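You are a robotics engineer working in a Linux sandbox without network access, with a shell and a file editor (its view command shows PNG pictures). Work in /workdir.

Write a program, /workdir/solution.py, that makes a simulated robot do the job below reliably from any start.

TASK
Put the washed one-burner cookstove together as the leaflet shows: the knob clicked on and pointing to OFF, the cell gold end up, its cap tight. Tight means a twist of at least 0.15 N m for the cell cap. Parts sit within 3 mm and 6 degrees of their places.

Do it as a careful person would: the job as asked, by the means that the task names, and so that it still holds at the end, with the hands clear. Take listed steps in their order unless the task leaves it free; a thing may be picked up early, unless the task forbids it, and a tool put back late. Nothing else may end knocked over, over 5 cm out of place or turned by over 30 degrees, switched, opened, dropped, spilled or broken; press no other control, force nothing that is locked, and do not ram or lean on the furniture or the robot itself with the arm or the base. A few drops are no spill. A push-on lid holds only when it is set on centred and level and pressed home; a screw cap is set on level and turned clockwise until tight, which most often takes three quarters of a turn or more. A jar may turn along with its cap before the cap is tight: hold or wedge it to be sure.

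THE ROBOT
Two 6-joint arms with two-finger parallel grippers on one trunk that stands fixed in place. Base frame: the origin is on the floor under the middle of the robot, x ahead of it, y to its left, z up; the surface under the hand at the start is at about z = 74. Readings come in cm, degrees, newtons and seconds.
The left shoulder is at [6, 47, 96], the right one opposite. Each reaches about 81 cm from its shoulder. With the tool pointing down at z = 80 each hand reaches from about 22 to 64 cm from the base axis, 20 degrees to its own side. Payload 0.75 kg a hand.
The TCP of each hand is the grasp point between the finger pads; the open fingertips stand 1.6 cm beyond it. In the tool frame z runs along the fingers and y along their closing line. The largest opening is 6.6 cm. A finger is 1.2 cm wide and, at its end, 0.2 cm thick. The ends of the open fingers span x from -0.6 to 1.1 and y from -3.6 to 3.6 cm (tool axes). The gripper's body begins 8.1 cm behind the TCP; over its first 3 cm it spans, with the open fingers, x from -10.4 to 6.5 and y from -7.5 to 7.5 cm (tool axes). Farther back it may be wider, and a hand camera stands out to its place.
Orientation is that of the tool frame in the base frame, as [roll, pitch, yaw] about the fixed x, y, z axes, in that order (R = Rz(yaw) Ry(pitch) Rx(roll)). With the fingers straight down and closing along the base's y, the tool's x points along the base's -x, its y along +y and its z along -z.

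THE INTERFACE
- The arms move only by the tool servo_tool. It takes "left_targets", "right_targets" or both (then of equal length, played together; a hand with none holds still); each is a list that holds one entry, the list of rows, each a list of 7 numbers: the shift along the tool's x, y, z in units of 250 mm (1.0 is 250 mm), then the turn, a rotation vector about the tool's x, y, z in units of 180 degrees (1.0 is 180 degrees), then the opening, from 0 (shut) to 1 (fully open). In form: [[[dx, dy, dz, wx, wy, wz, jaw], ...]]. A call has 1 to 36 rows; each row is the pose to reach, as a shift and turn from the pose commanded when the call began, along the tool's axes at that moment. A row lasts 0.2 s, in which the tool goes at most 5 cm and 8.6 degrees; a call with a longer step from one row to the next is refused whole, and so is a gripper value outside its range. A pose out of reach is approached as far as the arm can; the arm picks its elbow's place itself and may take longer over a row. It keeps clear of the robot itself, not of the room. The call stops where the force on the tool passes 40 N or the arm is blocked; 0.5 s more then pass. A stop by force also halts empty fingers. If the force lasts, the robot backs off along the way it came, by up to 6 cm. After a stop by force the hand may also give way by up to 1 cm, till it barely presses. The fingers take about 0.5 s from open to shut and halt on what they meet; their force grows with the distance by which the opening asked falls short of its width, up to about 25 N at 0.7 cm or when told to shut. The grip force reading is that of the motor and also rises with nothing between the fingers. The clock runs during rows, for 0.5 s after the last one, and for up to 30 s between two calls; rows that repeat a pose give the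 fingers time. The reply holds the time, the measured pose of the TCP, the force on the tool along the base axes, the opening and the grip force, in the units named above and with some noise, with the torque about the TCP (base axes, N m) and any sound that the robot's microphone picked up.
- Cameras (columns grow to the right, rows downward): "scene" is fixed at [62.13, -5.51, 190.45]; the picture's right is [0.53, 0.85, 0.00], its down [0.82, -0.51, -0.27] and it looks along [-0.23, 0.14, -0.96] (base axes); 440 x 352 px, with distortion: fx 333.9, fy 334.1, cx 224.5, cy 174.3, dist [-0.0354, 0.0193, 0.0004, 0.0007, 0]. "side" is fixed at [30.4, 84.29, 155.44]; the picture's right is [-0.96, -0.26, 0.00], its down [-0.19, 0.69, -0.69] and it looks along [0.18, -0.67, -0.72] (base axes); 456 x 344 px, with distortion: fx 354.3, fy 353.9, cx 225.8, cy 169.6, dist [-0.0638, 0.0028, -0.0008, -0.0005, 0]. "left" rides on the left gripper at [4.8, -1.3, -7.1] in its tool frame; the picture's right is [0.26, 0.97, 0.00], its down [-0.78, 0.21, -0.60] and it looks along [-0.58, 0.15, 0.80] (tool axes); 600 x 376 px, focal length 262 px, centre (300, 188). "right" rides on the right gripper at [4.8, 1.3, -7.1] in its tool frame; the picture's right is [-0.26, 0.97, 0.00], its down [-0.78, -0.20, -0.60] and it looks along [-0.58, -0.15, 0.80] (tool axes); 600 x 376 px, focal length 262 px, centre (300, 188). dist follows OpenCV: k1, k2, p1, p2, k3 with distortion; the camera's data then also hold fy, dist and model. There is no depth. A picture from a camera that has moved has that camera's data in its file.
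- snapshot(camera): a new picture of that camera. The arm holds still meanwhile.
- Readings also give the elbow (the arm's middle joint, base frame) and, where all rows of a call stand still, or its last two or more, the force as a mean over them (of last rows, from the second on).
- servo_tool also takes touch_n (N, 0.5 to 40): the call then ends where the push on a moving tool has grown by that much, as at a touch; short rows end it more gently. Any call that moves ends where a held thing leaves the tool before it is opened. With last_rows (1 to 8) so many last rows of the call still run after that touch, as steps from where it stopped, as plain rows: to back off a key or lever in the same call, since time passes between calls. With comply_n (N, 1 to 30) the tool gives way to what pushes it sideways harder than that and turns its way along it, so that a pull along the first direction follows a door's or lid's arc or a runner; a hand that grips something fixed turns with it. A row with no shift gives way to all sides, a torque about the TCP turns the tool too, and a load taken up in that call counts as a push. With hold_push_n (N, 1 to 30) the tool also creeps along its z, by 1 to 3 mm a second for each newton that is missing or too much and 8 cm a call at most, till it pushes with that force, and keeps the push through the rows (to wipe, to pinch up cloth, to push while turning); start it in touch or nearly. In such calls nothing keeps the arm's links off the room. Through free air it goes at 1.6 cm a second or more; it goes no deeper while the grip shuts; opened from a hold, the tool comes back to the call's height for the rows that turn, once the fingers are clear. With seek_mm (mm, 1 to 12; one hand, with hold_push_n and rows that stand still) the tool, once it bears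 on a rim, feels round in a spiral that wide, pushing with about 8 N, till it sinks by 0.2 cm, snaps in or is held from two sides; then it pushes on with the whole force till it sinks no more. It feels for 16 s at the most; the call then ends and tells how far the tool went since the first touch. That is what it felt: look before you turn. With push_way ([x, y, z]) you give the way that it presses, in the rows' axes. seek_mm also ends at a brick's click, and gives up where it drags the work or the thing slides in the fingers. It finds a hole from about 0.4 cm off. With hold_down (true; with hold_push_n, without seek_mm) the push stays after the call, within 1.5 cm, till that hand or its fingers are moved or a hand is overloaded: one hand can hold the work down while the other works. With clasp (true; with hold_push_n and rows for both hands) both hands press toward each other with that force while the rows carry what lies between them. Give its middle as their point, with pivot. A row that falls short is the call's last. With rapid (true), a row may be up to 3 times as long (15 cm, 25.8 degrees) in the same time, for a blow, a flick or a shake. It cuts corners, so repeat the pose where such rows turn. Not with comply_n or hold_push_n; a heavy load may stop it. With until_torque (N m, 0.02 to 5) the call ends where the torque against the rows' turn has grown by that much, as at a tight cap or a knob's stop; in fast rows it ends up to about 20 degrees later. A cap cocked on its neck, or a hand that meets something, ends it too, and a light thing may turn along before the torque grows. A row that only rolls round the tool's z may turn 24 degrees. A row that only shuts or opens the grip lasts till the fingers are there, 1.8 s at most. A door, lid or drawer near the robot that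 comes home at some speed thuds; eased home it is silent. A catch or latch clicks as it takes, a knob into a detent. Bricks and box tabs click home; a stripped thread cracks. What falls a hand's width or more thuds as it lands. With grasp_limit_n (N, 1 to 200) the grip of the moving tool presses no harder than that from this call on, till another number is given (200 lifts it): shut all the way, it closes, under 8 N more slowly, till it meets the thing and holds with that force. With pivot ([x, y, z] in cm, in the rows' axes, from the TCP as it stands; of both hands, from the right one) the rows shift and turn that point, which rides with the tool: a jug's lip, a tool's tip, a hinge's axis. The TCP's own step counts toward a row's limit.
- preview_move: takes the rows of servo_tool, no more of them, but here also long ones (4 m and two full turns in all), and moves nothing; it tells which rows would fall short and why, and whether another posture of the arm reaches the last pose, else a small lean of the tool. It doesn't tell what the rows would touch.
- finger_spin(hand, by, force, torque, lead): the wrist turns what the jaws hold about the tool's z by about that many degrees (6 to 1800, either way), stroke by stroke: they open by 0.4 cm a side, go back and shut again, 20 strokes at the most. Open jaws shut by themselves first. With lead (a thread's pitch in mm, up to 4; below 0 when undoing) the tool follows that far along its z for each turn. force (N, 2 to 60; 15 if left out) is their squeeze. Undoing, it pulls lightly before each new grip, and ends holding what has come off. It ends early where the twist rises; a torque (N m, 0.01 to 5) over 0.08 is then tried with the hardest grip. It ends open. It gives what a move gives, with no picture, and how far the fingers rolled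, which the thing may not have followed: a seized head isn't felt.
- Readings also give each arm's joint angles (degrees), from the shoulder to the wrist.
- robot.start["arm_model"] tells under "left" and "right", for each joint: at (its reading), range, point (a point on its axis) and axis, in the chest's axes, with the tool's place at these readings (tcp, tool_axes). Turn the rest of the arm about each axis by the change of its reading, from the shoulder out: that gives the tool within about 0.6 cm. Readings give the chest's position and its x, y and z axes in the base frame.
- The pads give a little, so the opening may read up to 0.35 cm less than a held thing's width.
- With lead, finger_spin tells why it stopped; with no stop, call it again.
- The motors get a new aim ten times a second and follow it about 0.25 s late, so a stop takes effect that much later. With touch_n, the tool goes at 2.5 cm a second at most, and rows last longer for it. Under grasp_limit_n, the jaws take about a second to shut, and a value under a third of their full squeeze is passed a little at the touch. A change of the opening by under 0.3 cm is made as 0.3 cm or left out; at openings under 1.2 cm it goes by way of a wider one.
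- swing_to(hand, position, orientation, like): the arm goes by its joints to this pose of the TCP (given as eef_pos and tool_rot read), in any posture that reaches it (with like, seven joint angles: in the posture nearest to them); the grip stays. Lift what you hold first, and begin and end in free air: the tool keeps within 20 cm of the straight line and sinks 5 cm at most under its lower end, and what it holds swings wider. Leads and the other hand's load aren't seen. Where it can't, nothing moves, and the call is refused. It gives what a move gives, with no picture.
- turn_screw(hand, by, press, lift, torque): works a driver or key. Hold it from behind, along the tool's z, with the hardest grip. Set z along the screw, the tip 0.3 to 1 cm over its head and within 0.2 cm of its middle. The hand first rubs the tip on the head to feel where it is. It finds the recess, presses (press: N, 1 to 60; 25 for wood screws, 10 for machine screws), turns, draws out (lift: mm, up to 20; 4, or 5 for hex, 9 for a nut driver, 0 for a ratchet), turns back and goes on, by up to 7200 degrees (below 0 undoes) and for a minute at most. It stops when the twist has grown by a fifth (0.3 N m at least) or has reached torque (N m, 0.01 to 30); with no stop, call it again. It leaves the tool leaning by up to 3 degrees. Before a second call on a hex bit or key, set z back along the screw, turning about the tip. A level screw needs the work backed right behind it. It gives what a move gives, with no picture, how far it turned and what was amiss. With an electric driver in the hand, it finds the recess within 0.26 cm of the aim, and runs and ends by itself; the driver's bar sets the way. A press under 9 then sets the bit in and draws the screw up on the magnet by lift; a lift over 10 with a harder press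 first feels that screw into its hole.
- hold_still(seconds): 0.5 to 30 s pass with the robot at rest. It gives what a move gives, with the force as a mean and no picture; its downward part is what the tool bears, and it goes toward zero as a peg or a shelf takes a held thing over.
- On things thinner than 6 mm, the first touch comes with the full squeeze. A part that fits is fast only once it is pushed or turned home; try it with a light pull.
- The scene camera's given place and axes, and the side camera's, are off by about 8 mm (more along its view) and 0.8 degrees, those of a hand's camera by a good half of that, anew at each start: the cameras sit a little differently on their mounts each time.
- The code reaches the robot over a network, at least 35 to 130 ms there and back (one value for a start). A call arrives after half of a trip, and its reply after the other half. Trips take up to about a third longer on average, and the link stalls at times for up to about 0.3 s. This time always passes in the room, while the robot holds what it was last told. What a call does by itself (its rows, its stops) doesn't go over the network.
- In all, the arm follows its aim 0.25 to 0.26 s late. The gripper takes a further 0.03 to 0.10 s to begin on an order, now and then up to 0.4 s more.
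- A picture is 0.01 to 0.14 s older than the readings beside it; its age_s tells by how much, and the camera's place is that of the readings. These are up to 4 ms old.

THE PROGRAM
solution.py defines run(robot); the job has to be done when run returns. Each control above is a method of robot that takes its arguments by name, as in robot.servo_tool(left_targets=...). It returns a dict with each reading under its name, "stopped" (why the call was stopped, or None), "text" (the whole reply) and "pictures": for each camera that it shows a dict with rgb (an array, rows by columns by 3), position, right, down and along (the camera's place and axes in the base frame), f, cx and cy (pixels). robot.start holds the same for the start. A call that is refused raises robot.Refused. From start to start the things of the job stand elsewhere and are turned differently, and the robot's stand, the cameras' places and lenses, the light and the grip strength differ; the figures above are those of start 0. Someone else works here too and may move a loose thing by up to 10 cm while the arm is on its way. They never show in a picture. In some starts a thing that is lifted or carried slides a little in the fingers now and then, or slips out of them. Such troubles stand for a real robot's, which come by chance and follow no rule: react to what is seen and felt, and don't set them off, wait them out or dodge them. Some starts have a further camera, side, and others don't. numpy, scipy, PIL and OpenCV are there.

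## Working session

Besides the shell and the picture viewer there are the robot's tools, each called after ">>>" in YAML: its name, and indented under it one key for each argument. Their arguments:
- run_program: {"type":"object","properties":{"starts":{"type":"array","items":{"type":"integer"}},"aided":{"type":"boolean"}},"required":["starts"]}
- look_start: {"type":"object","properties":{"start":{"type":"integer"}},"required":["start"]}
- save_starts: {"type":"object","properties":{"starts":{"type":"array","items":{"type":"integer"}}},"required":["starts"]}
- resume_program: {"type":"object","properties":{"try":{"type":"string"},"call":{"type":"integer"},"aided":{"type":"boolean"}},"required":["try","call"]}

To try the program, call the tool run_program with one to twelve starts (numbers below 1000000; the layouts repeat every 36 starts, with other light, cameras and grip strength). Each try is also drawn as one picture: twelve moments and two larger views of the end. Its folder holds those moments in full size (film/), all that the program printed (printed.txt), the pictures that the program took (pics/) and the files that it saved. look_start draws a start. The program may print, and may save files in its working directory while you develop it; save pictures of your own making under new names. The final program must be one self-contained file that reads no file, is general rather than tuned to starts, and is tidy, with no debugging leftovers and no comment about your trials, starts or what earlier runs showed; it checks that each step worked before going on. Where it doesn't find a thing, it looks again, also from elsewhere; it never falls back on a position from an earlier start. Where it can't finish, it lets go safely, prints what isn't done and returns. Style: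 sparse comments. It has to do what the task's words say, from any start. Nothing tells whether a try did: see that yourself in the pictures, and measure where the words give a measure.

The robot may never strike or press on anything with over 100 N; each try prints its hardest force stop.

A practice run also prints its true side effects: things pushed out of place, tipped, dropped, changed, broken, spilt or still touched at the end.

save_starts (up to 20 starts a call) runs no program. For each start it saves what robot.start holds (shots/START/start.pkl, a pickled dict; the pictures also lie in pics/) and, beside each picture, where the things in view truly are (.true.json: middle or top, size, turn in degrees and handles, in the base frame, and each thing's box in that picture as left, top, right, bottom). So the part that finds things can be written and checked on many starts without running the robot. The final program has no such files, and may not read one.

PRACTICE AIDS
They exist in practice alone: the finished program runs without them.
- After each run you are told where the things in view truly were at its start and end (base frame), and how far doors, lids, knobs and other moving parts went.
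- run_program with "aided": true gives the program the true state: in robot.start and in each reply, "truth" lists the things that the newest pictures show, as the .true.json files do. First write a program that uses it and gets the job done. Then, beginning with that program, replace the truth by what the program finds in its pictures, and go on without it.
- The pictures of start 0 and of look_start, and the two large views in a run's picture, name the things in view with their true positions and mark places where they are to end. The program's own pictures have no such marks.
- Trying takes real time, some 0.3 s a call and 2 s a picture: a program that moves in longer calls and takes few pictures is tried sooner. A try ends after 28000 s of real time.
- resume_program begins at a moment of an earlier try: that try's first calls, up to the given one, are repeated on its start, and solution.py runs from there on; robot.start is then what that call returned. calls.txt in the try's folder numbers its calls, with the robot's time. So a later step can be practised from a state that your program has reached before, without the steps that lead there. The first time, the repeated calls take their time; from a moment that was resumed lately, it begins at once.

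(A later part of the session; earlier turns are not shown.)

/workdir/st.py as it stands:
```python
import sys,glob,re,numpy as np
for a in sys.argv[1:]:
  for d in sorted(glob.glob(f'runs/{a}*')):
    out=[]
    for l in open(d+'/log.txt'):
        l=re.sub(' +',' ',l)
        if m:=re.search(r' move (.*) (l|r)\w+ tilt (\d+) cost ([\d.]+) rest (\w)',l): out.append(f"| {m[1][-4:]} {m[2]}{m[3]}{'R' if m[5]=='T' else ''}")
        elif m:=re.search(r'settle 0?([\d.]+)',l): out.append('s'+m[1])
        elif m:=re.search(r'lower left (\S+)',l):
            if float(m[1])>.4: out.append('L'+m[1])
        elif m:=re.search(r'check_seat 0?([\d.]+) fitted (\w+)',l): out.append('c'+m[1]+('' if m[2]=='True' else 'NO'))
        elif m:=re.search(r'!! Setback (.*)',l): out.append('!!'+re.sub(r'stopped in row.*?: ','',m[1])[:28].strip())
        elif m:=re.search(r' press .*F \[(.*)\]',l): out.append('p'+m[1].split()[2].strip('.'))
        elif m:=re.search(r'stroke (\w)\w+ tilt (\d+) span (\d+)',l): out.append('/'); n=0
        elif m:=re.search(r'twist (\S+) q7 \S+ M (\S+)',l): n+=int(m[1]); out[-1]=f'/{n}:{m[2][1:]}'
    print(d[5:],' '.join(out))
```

```bash
cd /workdir && ls && wc -l src/*.py && python3 st.py 035
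```

```text
P.json
an1.py
ba.py
cov.py
cp.py
cz.py
dev0.py
dev_a.py
dev_b.py
dev_full.py
dev_log.py
dev_survey.py
ds.py
dv.py
ed.py
fing.py
fr.py
geo.py
gm.py
h1.py
h10.py
h11.py
h12.py
h13.py
h14.py
h15.py
h2.py
h3.py
h4.py
h5.py
h6.py
h7.py
h8.py
h9.py
kin.py
lg.sh
lib0.py
lk.py
lz.py
mc.py
mk.py
mont.py
mounts.pkl
mt.py
mt2.py
mt3.py
par.py
pf.py
pics
runs
s1.py
s2.py
shots
solution.py
src
st.py
start0
sv.py
sv2.py
sv3.py
sv4.py
sv5.py
t1.py
t2.py
t3.py
tab.py
v
wba.pkl
wba.py
wba2.pkl
wba2.py
wba3.pkl
wba3.py
  218 src/a_geometry.py
  102 src/b_models.py
  177 src/c_vision.py
  231 src/d_arm.py
  278 src/e_scene.py
  220 src/f_plan.py
  285 src/g_job.py
 1511 total
035_start183 | dish r33 s.71 c.74 | tube l23 s.37 c.75 | ring l24 s.77 c.84 |  top l17 s.68 c.88 | port l24 s.85 c.85 | llar r12 s.70 c.78 | knob r10 s.91 c.76 p16 p19 c.83 | cell r0 s.76 c.62 | cap r24 s.52 c.61 /320:.07 /320:.07 /127:.32 /13:.61
035_start186 | dish r33 s.80 c.87 | tube r30 s.79 c.66 | ring l24R s.85 s.82 | ring r30 s.78 c.87 |  top l15R s.69 s.87 |  top r30 s.79 c.89 | port l40R s.85 s.87 | port r24 s.89 c.84 | llar r12 s.75 c.86 | knob l38 s.81 c.86 p8 p12 p16 p18 p17 p20 c.81 | cell r0 s.78 c.74 | cap r0 s.66 c.63 /330:.07 /330:.11 /122:.41 /13:.54
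035_start191 | dish r33 s.19 !!grasp it is not where it was | dish r33 s.82 c.83 | tube l35 s.38 !!glide the held thing left th | tube l35 s.37 !!glide the held thing left th | tube l35 s.54 c.86 | ring l17 s.81 c.83 |  top l35 s.64 !!travel the held thing left t |  top l5 s.73 c.74NO c.83NO |  top l40 s.72 c.70 | port l35 s.88 c.85 | llar r35 s.74 c.86 | knob r17R s.70 s.83 | knob l0 s.82 c.82 p20 p20 p23 c.83 | cell r6 s.80 c.75 | cap r14 s.67 !!glide the force on the tool c.66 /320:.07 /320:.09 /122:.46 /13:.68
035_start193 | dish r33 s.71 c.73 | tube l40 s.48 L3.50 c.79 | ring l45 s.74 c.77 |  top l45 s.47 c.70 | port l30R s.83 s.84 | port r12 s.76 c.78 | llar r6 s.73 c.74 | knob r29 s.71 c.75 p18 p22 c.77 | cell r0 s.71 c.67 | cap r24 s.11 !!grasp it is not where it was | cap r0 s.62 c.57 /330:.08 /330:.01 /104:.33 /13:.39
035_start194 | dish r33 s.64 c.79 | tube l18 s.72 c.56 | ring l18 s.85 c.84 |  top l11 s.85 c.90 | port l12 s.88 c.78 | llar r18 s.71 c.85 | knob r44 s.79 c.82 p18 p20 c.87 | cell r45 s.73 c.76 | cap r0 s.64 c.63 /320:.01 /320:.09 /148:.45 /31:.60
035_start195 | dish r33 s.79 c.79 | tube l24 s.73 c.62 | ring l6 s.87 c.88 |  top l33 s.71 c.79 | port l24 s.83 !!travel the held thing left t | port l24 s.83 c.77 | llar r24 s.77 c.83 | knob r30 s.87 c.76 p17 p26 c.85 | cell r0 s.77 c.73 | cap r0 s.61 c.62 /320:.06 /320:.05 /127:.32 /13:.45
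035_start198 | dish r33 s.71 c.74 | tube l6 s.84 c.48 | ring l6 s.80 c.77 |  top l6 s.90 c.87 | port l0 s.84 c.69 | llar r30 s.78 c.81 | knob r35 s.81 c.77 p22 p31 c.84 | cell r45 s.77 c.80 | cap r22 s.52 c.65 /330:.03 /330:.06 /109:.35 /13:.56
035_start200 | dish r33 s.66 L0.41 c.83 | tube l24 s.88 c.63 | ring l18 s.82 c.81 |  top l24 s.88 !!travel the held thing left t |  top l18 s.84 c.90 | port l12 s.86 c.76 | llar r35R s.61 s.72 | llar l6 s.87 !!glide the held thing left th | llar l6 s.87 c.89 | knob l30 s.77 c.84 p19 p23 c.87 | cell r24 s.73 c.74 | cap r9 s.58 c.74 /320:.05 /320:.06 /135:.34 /13:.72
035_start201 | dish r33 s.72 c.72 | tube r24 s.78 c.63 | ring l24 s.72 c.87 |  top l24 s.66 c.85 | port l24 s.85 c.86 | llar r12 s.68 c.79 | knob l21 s.70 c.84 p19 p27 c.85 | cell r45 s.79 c.77 | cap r0 s.68 c.64 /330:.04 /330:.05 /104:.38 /13:.42
035_start204 | dish r33 s.85 c.75 | tube l24 s.82 c.52 | ring l6 s.48 c.70 |  top l24 s.90 c.70 | port l24 s.75 !!travel the held thing left t | port l24 s.75 !!travel the held thing left t | port l24 s.10 !!grasp it is not where it was | port l24 s.79 c.72 | llar r12 s.75 c.79 | knob l12 s.60 c.72 p17 p23 c.75 | cell r0 s.77 c.77 | cap r0 s.62 c.67 /330:.06 /330:.08 /117:.39 /31:.64
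035_start208 | dish r33 s.63 c.72 | tube l6 s.74 c.48 | ring l6 s.72 c.76 |  top l9 s.79 c.82 | port l0 s.83 c.68 | llar r30 s.70 c.80 | knob r12R s.75 s.76 | knob l0 s.76 c.80 p21 p24 c.81 | cell r47 s.68 c.77 | cap r21 s.46 c.60 /330:.08 /330:0.00 /106:.44 /13:.62
035_start213 | dish r33 s.20 !!grasp it is not where it was | dish r33 s.74 L0.48 L4.60 L1.59 L4.29 L0.56 L0.61 L6.18 L0.58 L0.54 L0.52 L0.93 L0.94 c.47NO c.49NO | dish l30 s.25 !!grasp it is not where it was !!search it is nowhere to be s !!search it is nowhere to be s !!search it is nowhere to be s !!search it is nowhere to be s !!search it is nowhere to be s
```

```bash
cd /workdir && cat src/a_geometry.py src/b_models.py src/c_vision.py
```

```text
"""Puts the one-burner cookstove together. Lengths are in cm, angles in degrees unless a name says otherwise."""
import itertools

import cv2
import numpy as np
from scipy.spatial import ConvexHull
from scipy.spatial.transform import Rotation

# ---------------------------------------------------------------- poses

X, Y, Z = np.eye(3)


def winner(trials):
    return max(trials, key=lambda trial: trial[0])


def cheapest(options):
    return min(options, key=lambda option: option[0])


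def unit(v):
    return v / (np.linalg.norm(v, axis=-1, keepdims=True) + 1e-12)


def turn(axis, degrees):
    return cv2.Rodrigues(np.radians(degrees) * np.asarray(axis, float))[0]


def turn_vector(R):
    return Rotation.from_matrix(R).as_rotvec(degrees=True)


def angle(a, b):
    return np.degrees(np.arctan2(np.linalg.norm(np.cross(a, b)), np.dot(a, b)))


def turn_onto(a, b):
    axis = np.cross(a, b)
    return turn(unit(axis) if np.linalg.norm(axis) > 1e-9 else X, angle(a, b))


def heading(v):
    return np.degrees(np.arctan2(v[1], v[0]))


def wrap(degrees, period=360):
    return (degrees + period / 2) % period - period / 2


def pose(p=(0, 0, 0), R=np.eye(3)):
    T = np.eye(4)
    T[:3, :3], T[:3, 3] = R, p
    return T


def inv(T):
    return np.linalg.inv(T)


def carry(T, points):
    return np.asarray(points, float) @ T[:3, :3].T + T[:3, 3]


def nudged(T, step):
    """T shifted by step[:3] and turned about its own origin by step[3:], both in the outer axes."""
    return pose(T[:3, 3] + step[:3], turn(step[3:], 1) @ T[:3, :3])


def offset(T, base):
    return np.r_[T[:3, 3] - base[:3, 3], turn_vector(T[:3, :3] @ base[:3, :3].T)]


def turned_about(T, point, R):
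    return pose(point - R @ point, R) @ T


def raised(T, height):
    return pose(height * Z) @ T


# ---------------------------------------------------------------- solids

class Lathe:
    """A solid of revolution about a vertical axis; the profile is a closed polygon of (radius, height)."""

    def __init__(self, material, profile, at=(0, 0), marked=True):
        self.material, self.marked = material, marked
        self.at = np.array([*at, 0.])
        self.a = np.array(profile, float)
        self.d = np.roll(self.a, -1, 0) - self.a
        low, high = self.a[:, 1].min(), self.a[:, 1].max()
        self.middle = self.at + Z * (low + high) / 2
        self.bound = np.hypot(self.a[:, 0].max(), (high - low) / 2)
        self.corners = np.vstack([self.circle(r, z, 24)[0] for r, z in self.a])

    def circle(self, r, z, count):
        t = (np.arange(count) + .5) * 2 * np.pi / count
        out = np.c_[np.cos(t), np.sin(t), 0 * t]
        return self.at + r * out + z * Z, np.cross(Z, out)

    def distance(self, points):
        p = points - self.at
        r, z = np.hypot(p[:, :1], p[:, 1:2]) - self.a[:, 0], p[:, 2:] - self.a[:, 1]
        dr, dz = self.d.T
        t = np.clip((r * dr + z * dz) / (dr * dr + dz * dz), 0, 1)
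        gap = np.hypot(r - t * dr, z - t * dz)[:, 2 * self.a[:, 0] + dr > 0].min(1)
        crossings = ((z < 0) != (z < dz)) & ((r * dz < z * dr) == (dz > 0))
        return np.where(crossings.sum(1) % 2, -gap, gap)

    def hit(self, eye, rays):
        o = eye - self.at
        A, B, C = (rays[:, :2] ** 2).sum(1)[:, None], (rays[:, :2] @ o[:2])[:, None], o[:2] @ o[:2]
        (r0, z0), (dr, dz), rise = self.a.T, self.d.T, rays[:, 2:]
        flat = np.abs(dz) < 1e-6
        with np.errstate(all='ignore'):
            slope = dr / np.where(flat, 1, dz)
            r, g = r0 + slope * (o[2] - z0), slope * rise
            a, b = A - g * g, B - r * g
            root = np.sqrt(b * b - a * (C - r * r))
            best = np.full(len(rays), np.inf)
            for t in ((-b - root) / a, (-b + root) / a):
                t = np.where(flat, (z0 - o[2]) / rise, t)
                along = np.where(flat, (np.sqrt(A * t * t + 2 * B * t + C) - r0) / dr, (o[2] + t * rise - z0) / dz)
                best = np.minimum(best, np.where((along >= 0) & (along <= 1) & (t > 0), t, np.inf).min(1))
        return best

    def edges(self, eye, pitch):
        spacing = pitch * np.linalg.norm(eye - self.middle)
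        found = [self.circle(r, z, int(np.clip(6.3 * r / spacing, 10, 140))) for r, z in self.a if r > 0]
        o = eye - self.at
        for (r, z), (dr, dz) in zip(self.a, self.d):
            if abs(dz) < 1e-6 or r + dr / 2 <= 0:
                continue
            cosine = (r + dr / dz * (o[2] - z)) / (np.hypot(o[0], o[1]) + 1e-9)
            if abs(cosine) < 1:
                for t in np.arctan2(o[1], o[0]) + np.arccos(cosine) * np.array([-1, 1]):
                    out = np.array([np.cos(t), np.sin(t), 0])
                    found.append(dotted(self.at + r * out + z * Z, dr * out + dz * Z, eye, pitch))
        return found


class Hull:
    """A convex solid given by its corners."""

    def __init__(self, material, corners, marked=True):
        self.material, self.marked = material, marked
        self.corners = np.array(corners, float)
        self.middle = self.corners.mean(0)
        self.bound = np.linalg.norm(self.corners - self.middle, axis=1).max()
        hull = ConvexHull(self.corners)
        self.planes = np.unique(hull.equations.round(7), axis=0)
        self.lines = [self.corners[np.delete(hull.simplices[i], k)]
                      for i, beside in enumerate(hull.neighbors) for k, j in enumerate(beside)
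                      if i < j and hull.equations[i, :3] @ hull.equations[j, :3] < .97]

    def distance(self, points):
        return (points @ self.planes[:, :3].T + self.planes[:, 3]).max(1)

    def hit(self, eye, rays):
        closing = rays @ self.planes[:, :3].T + 1e-12
        t = -(self.planes[:, :3] @ eye + self.planes[:, 3]) / closing
        enter, leave = np.where(closing < 0, t, 0).max(1), np.where(closing > 0, t, np.inf).min(1)
        return np.where((enter < leave) & (enter > 0), enter, np.inf)

    def edges(self, eye, pitch):
        return [dotted(a, b - a, eye, pitch) for a, b in self.lines]


def dotted(start, span, eye, pitch):
    """Points and tangents along a line, about pitch radians apart as seen from the eye."""
    way = unit(span)
    foot = start + way * ((eye - start) @ way)
    away = np.linalg.norm(eye - foot)
    first, last = (np.arctan2((p - foot) @ way, away) for p in (start, start + span))
    count = int(np.clip(round((last - first) / pitch), 1, 110))
    t = first + (np.arange(count)[:, None] + .5) / count * (last - first)
    return foot + away * np.tan(t) * way, np.tile(way, (count, 1))


def block(material, xs, ys, zs, yaw=0, marked=True):
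    return Hull(material, np.array(list(itertools.product(xs, ys, zs))) @ turn(Z, yaw).T, marked)


def tube(material, inner, outer, low, high, **more):
    return Lathe(material, [(inner, low), (outer, low), (outer, high), (inner, high)], **more)


class Body:
    """A rigid thing: its solids and its pose."""

    def __init__(self, name, solids, T=None):
        self.name, self.solids, self.T = name, solids, T
        self.corners = np.vstack([s.corners for s in solids])

    def distance(self, points, within=3.):
        local, gap = carry(inv(self.T), points), np.full(len(points), within)
        for solid in self.solids:
            near = np.linalg.norm(local - solid.middle, axis=1) < solid.bound + within
            if near.any():
                gap[near] = np.minimum(gap[near], solid.distance(local[near]))
        return gap


def cast(bodies, eye, rays):
    """For each ray: the distance to, the material of and the number of the first body that it meets."""
    depth, material, owner = np.full(len(rays), np.inf), np.zeros(len(rays), int), np.full(len(rays), -1)
    for k, body in enumerate(bodies):
        o, d = carry(inv(body.T), eye), rays @ body.T[:3, :3]
        for solid in body.solids:
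            to = solid.middle - o
            near = np.flatnonzero(to @ to - np.maximum(d @ to, 0) ** 2 < solid.bound ** 2)
            if len(near):
                t = solid.hit(o, d[near])
                first = t < depth[near]
                near = near[first]
                depth[near], material[near], owner[near] = t[first], solid.material, k
    return depth, material, owner


# ---------------------------------------------------------------- what things look like

OTHER, DARK, STEEL, MIRROR, WOOD, STAIN, BENCH, BRASS, RED, BLUE, WHITE = range(11)
TONE, SPREAD = np.hsplit(np.array([
    (4.85, .02, .06, .55, .060, .080),
    (4.1, .02, .037, .42, .018, .024),
    (5.0, .025, .055, .25, .015, .022),
    (4.7, .08, .13, .35, .040, .050),
    (4.9, .09, .145, .25, .020, .025),
    (4.45, .135, .185, .35, .025, .030),
    (4.75, -.015, .055, .28, .012, .018),
    (4.7, .11, .29, .35, .035, .055),
    (4.6, .40, .23, .30, .080, .050),
    (4.4, -.06, -.20, .40, .050, .090),
    (5.45, .01, .03, .15, .015, .025)]), 2)

BENCH_Z, BOARD_THICKNESS, STOVE_HEIGHT = 74., 1.2, 7.
WELL, SPINDLE = (-14, -7.5), (-14, 6.5)
OFF = -90
THREAD_PITCH = .3

# The stove's origin is on its top under the burner, the board's in the middle of its top, a part's under its middle.
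STOVE = [
    block(STEEL, (-18, 10), (-12.5, 12.5), (-.02, 0)),
    block(MIRROR, (-18, 10), (-12.5, 12.5), (-6, -.02), marked=False),
    block(BRASS, (5.5, 7.5), (-15, -12.5), (-4, -2.5), marked=False),
    Lathe(DARK, [(0, 0), (1.68, 0), (1.68, 1.07), (1.555, 1.37), (1.34, 1.37), (1.2, .01), (0, .01)]),
    Lathe(DARK, [(0, 0), (1.64, 0), (1.64, .97), (1.58, 1.17), (1.35, .97), (1.35, .01), (0, .01)], WELL),
    Lathe(BRASS, [(0, 0), (.94, 0), (.94, .34), (.79, .79), (.29, .79), (.29, 2.15), (.22, 2.35), (0, 2.35)], SPINDLE),
    Hull(RED, [(SPINDLE[0] + x, SPINDLE[1] - y, z) for x, y in ((0, 2.79), (.85, 3.7), (-.85, 3.7)) for z in (0, .02)]),
    *(block(STEEL, (7.5, 8), (-.4, .4), (0, .9), yaw, marked=False) for yaw in range(45, 360, 90))]
STOVE_ON_BOARD = pose((5.15, 0, STOVE_HEIGHT))
BOARD = [
    block(WOOD, (-16.5, 16.5), (-41, 41), (-BOARD_THICKNESS, 0)),
    tube(STAIN, 1.37, 2.2, 0, 2.2, at=(-11, 19.5)),
    tube(STAIN, 1.2, 2., 0, .6, at=(-11, 36.5)),
    tube(WOOD, 0, 1.5, 0, .65, at=(-6.5, -20), marked=False)]
WORKBENCH = [block(BENCH, (-20.5, 55), (-53, 100), (-1.3, -BOARD_THICKNESS), marked=False),
             block(OTHER, (-22, 55), (-130, 100), (-6, -1.3), marked=False),
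             block(OTHER, (-14, 55), (-130, -70), (-BOARD_THICKNESS, 8), marked=False)]
LEAFLET = [Hull(OTHER, [(x, y, z) for x, z in ((21, -1.2), (30, 27), (46, -1.2)) for y in (-24, 24)], marked=False)]
ROBOT_STAND = [block(OTHER, (-20, 18), (-62, 62), (76, 85), marked=False)]


class Part(Body):
    """A loose part: its seat on the stove, how deep it goes into that, how much farther it travels as it is
    fastened, and where the fingers take it. Its patch is the ring of it that shows from above."""

    def __init__(self, name, solids, patch, seat, depth, width, tips, period=0, yaw=0, travel=0):
        super().__init__(name, solids)
        self.seat, self.depth, self.lift = pose(seat, turn(Z, yaw)), depth, min(depth, 2.2) + 1
        self.width, self.tips, self.period, self.travel = width, tips, period, travel
        self.materials, self.patch = {solid.material for solid in solids[:2]}, patch
        self.radius, self.height = np.hypot(*self.corners[:, :2].T).max(), self.corners[:, 2].max()
        self.fitted, self.sunk = False, 0

    def middle(self):
        return carry(self.T, Z * self.height / 2)


def parts_in_order():
    prongs = [block(DARK, radii, (-.27, .27), heights, yaw) for yaw in range(0, 360, 90)
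              for radii, heights in (((8.32, 8.86), (.63, 5.32)), ((3.66, 8.86), (5.32, 6.95)))]
    return [
        Part('drip dish', [Lathe(STEEL, [(1.82, 0), (6.2, 0), (7.28, 1.72), (6.97, 1.72), (6.05, .15), (1.82, .15)])],
             patch=(2.2, 6.5, .8), seat=(0, 0, 0), depth=1.4, width=.25, tips=.7),
        Part('mixing tube', [Lathe(DARK, [(.8, 0), (1.2, 0), (1.2, 3.35), (2.9, 4.6), (2.9, 5.8), (2.46, 5.8),
                                          (2.46, 5.04), (.8, 4.35)])],
             patch=(0, 2.4, 4.6), seat=(0, 0, -2.2), depth=3.55, width=5.8, tips=4.5),
        Part('brass ring', [Lathe(BRASS, [(1.1, 0), (2.2, 0), (2.2, .6), (2.89, .6), (2.9, 1.56), (2.6, 1.95),
                                          (1.2, 1.95)])],
             patch=(1.2, 2.6, 1.3), seat=(0, 0, 2.98), depth=.6, width=5.8, tips=.75),
        Part('burner top', [Lathe(DARK, [(0, 0), (.95, 0), (.95, .77), (2, .77), (2, 1.67), (0, 1.9)])],
             patch=(0, 1.7, 1.2), seat=(0, 0, 4.13), depth=.75, width=4., tips=.85),
        Part('pan support', [tube(DARK, 8.22, 8.78, 0, .63), *prongs],
             patch=(8.25, 8.75, .4), seat=(0, 0, 0), depth=.9, width=.54, tips=5.2, period=90),
        Part('collar', [Lathe(RED, [(1, 0), (2.39, 0), (2.39, .68), (2.29, .92), (1, .92)])],
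             patch=(1.1, 2.2, 1), seat=(*SPINDLE, 0), depth=.8, width=4.8, tips=.2),
        Part('knob', [tube(DARK, 0, 1.9, 0, 1), block(DARK, (-1.86, 1.86), (-.57, .57), (1, 2.82)),
                      block(WHITE, (.09, 1.73), (-.22, .22), (2.82, 2.84))],
             patch=(0, 1.6, 1.2), seat=(*SPINDLE, 1.1), depth=1.25, width=1.25, tips=1.15, period=360, yaw=OFF,
             travel=.2),
        Part('cell', [tube(BLUE, 0, 1.29, 0, 3.67), tube(BRASS, 0, 1.29, 3.67, 4.78), tube(MIRROR, 0, .4, 4.78, 5)],
             patch=(0, 1.2, 1.6), seat=(*WELL, -2.8), depth=4, width=2.6, tips=3.75),
        Part('cap', [Lathe(DARK, [(0, 0), (1.96, 0), (1.96, 2.05), (1.845, 2.39), (0, 2.39)])],
             patch=(0, 1.7, 1.3), seat=(*WELL, .8), depth=1.4, width=4., tips=.6, travel=.62)]


def finger(side):
    """One finger, with its pad at the origin."""
    def hull(sections, **more):
        return Hull(DARK, [(x, side * y, z) for z, xs, ys in sections for x in xs for y in ys], **more)
    return [hull([(1.585, (-.176, .818), (.004, .171)), (-4.5, (-2.342, 2.037), (.595, 2.844))]),
            hull([(-3.4, (-1.9, 1.85), (.5, 2.3)), (-5, (-2.6, 3.3), (.6, 3)), (-6.5, (-2.6, 3.3), (.6, 3))],
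                 marked=False)]


FINGERS = {side: finger(side) for side in (1, -1)}
TIP = np.array([.32, 0, 1.585])
OPENING = 6.6


# ---------------------------------------------------------------- fitting outlines to pictures

def tones(rgb):
    """Log brightness, redness and yellowness."""
    r, g, b = np.moveaxis(rgb, -1, 0)
    total = r + g + b + 30
    return np.stack([np.log(total / 3), (r - g) / total, ((r + g) / 2 - b) / total], -1)


def camera_pose(picture):
    u, _, vt = np.linalg.svd(np.stack([picture[k] for k in ('right', 'down', 'along')], 1))
    return pose(picture['position'], u @ vt)


class View:
    """A picture without distortion, with its camera's pose and the fingers that ride with that camera."""

    def __init__(self, picture):
        rgb = np.ascontiguousarray(picture['rgb'], np.uint8)
        self.f, self.centre = picture['f'], np.array([picture['cx'], picture['cy']]) - .5
        if picture.get('dist') is not None:
            lens, plain = (np.array([[self.f, 0, self.centre[0]], [0, fy, self.centre[1]], [0, 0, 1]])
                           for fy in (picture['fy'], self.f))
            rgb = cv2.undistort(rgb, lens, np.array(picture['dist'], float), None, plain)
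        self.rgb = cv2.GaussianBlur(rgb.astype(np.float32), (0, 0), .6)
        self.size = np.array(rgb.shape[1::-1])
        self.T = camera_pose(picture)
        self.riders = []

    def project(self, points):
        p = carry(inv(self.T), points)
        return self.centre + self.f * p[..., :2] / np.maximum(p[..., 2:], 1e-3)

    def rays(self, pixels):
        return unit(np.c_[(pixels - self.centre) / self.f, np.ones(len(pixels))]) @ self.T[:3, :3].T

    def shows(self, pixels, margin=3):
        return ((pixels > margin) & (pixels < self.size - 1 - margin)).all(-1)

    def colours(self, pixels):
        grid = np.clip(pixels, -9, 9999).astype(np.float32)
        return cv2.remap(self.rgb, grid[..., 0], grid[..., 1], cv2.INTER_CUBIC, borderMode=cv2.BORDER_REPLICATE).clip(0)

    def fingers(self):
        return [Body(b.name, b.solids, self.T @ b.T) for b in self.riders]


class Outline:
    """The edges of a body that a view should show, as points with the materials on either side."""

    def __init__(self, view, body, scene, creases=False):
        self.view, self.body = view, body
        eye = view.T[:3, 3]
        local_eye = carry(inv(body.T), eye)
        found = [e for s in body.solids if s.marked for e in s.edges(local_eye, 2.5 / view.f)]
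        self.points, self.tangents = (np.vstack(column) for column in zip(*found))
        self.keep(view.shows(self.pixels()[0]))
        pixels, normals = self.pixels()
        bodies = [body] + [b for b in scene if b is not body] + view.fingers()
        depth, material, owner = (a.reshape(4, -1) for a in cast(
            bodies, eye, view.rays(np.vstack([pixels + s * normals for s in (-.15, .15, -1.8, 1.8)]))))
        behind = depth[:2] - np.linalg.norm(carry(body.T, self.points) - eye, axis=1)
        slack = .1 + depth[:2].min(0) / view.f * 2
        clear, own = behind > -slack, (abs(behind) < 3 * slack) & (owner[:2] == 0)
        seen = clear.any(0) & own.any(0) & (clear | own).all(0) & (material[:2] == material[2:]).all(0)
        contrast = TONE[material[1]] - TONE[material[0]]
        direction = contrast / (SPREAD[material[0]] ** 2 + SPREAD[material[1]] ** 2)
        clarity = (direction * contrast).sum(1)
        self.crease = (material[0] == material[1]) & creases & (owner < len(bodies) - len(view.riders)).all(0)
        self.direction = direction / (clarity[:, None] + 1e-9)
        self.keep(seen & ((clarity > 1.2) | self.crease), 'direction', 'crease')
        self.normals, self.least = self.pixels()[1], .5 * creases

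    def keep(self, chosen, *more):
        for name in ('points', 'tangents', *more):
            setattr(self, name, getattr(self, name)[chosen])

    def pixels(self):
        a, b = (self.view.project(carry(self.body.T, self.points + s * self.tangents)) for s in (0, .01))
        return a, unit(b - a)[:, ::-1] * (1, -1)

    def search(self, reach):
        """Notes the likeliest few edges of the picture across each point."""
        pixels, self.normals = self.pixels()
        if not len(pixels):
            self.found = self.strength = np.zeros((0, 3))
            return
        steps = np.arange(-np.ceil(reach) - 2, np.ceil(reach) + 2.1, .5)
        rgb = self.view.colours(pixels[:, None] + steps[:, None] * self.normals[:, None])
        slope = np.linalg.norm(rgb[:, 2:] - rgb[:, :-2], axis=2)
        before, here, after = slope[:, 2:-4], slope[:, 3:-3], slope[:, 4:-2]
        tone = (tones(rgb) * self.direction[:, None]).sum(2)
        likeness = np.where(self.crease[:, None], .5, np.clip(1.8 * (tone[:, 8:] - tone[:, :-8]) - .2, self.least, 1))
        strength = likeness * here ** 2 / (here ** 2 + 40) * ((here >= before) & (here > after))
        where = steps[4:-4] + .25 * np.clip((after - before) / (2 * here - before - after + 1e-6), -1, 1)
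        best = np.argsort(-strength * (1 + here / 200), axis=1)[:, :3]
        self.strength = np.take_along_axis(strength, best, 1)
        self.found = np.take_along_axis(where, best, 1) + (pixels * self.normals).sum(1)[:, None]

    def misses(self, scale):
        """How far each point lies from its edge (pixels), and how much that edge is trusted."""
        miss = self.found - (self.view.project(carry(self.body.T, self.points)) * self.normals).sum(1)[:, None]
        trust = self.strength / (1 + (miss / scale) ** 2) ** 2
        rows, best = np.arange(len(miss)), trust.argmax(1)
        return miss[rows, best], trust[rows, best]

    def slopes(self, about):
        """How the points' pixels move across their edges as the body shifts, and turns about a point."""
        world = carry(self.body.T, self.points)
        p = carry(inv(self.view.T), world)
        g = np.c_[self.normals, -(self.normals * p[:, :2]).sum(1) / p[:, 2]] * self.view.f / p[:, 2:]
        g = g @ self.view.T[:3, :3].T
        return np.c_[g, np.radians(np.cross(world - about, g))]

    def agreement(self):
        """The marks that the points earn for lying on edges of the right kind, and the most they could."""
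        self.search(2)
        weight = np.where(self.crease, .6, 1)
        return self.misses(2.)[1] @ weight, np.where(self.crease, .4, 1) @ weight


class Free:
    """A view's or body's pose that a fit may change, with what is known of it beforehand."""

    def __init__(self, thing, doubt):
        self.thing, self.prior, self.doubt, self.knowledge = thing, thing.T, doubt, np.linalg.inv(doubt)


def give(shift, twist, axes=np.eye(3), lever=np.zeros(3)):
    """The covariance of a pose that may be off by so much along and about axes that lie a lever's length away."""
    spread = np.block([[axes, np.radians(np.cross(axes.T, lever)).T], [np.zeros((3, 3)), axes]])
    return spread @ np.diag(np.r_[np.ones(3) * shift, np.ones(3) * twist] ** 2) @ spread.T


def fit(pairs, frees, scene, reaches):
    """Moves the free poses till the outlines of the (view, body) pairs lie on the pictures' edges."""
    for reach in reaches:
        outlines = [Outline(v, b, scene, reach <= 3 and isinstance(b, Part)) for v, b in pairs]
        for outline in outlines:
            outline.search(reach)
        for scale in np.geomspace(reach, max(reach / 3, .9), 5):
            H, pull = np.zeros((6 * len(frees),) * 2), np.zeros(6 * len(frees))
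            for k, free in enumerate(frees):
                part = slice(6 * k, 6 * k + 6)
                H[part, part], pull[part] = free.knowledge, -free.knowledge @ offset(free.thing.T, free.prior)
            for outline in outlines:
                if len(outline.points):
                    miss, trust = outline.misses(scale)
                    signs = [(f.thing is outline.body) - (f.thing is outline.view) for f in frees]
                    J = np.hstack([s * outline.slopes(f.thing.T[:3, 3]) if s else np.zeros((len(miss), 6))
                                   for s, f in zip(signs, frees)])
                    weighted = J.T * trust / scale ** 2
                    H, pull = H + weighted @ J, pull + weighted @ miss
            spread = np.linalg.inv(H)
            for k, (free, step) in enumerate(zip(frees, (spread @ pull).reshape(-1, 6))):
                free.thing.T = nudged(free.thing.T, step)
                free.doubt = spread[6 * k:6 * k + 6, 6 * k:6 * k + 6]
    return outlines


def agreement(outlines):
    earned, most = np.sum([outline.agreement() for outline in outlines], axis=0)
    return earned / (most + 5)


def best_fit(starts, doubt, thing, pairs, scene, reaches):
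    """Fits one pose from several starts and keeps the best; gives its agreement and what the fit knows of it."""
    trials, prior = [], thing.T
    for start in starts:
        thing.T = prior
        free = Free(thing, doubt)
        thing.T = start
        trials.append((agreement(fit(pairs, [free], scene, reaches)), thing.T, free))
    quality, thing.T, free = winner(trials)
    return quality, free
```

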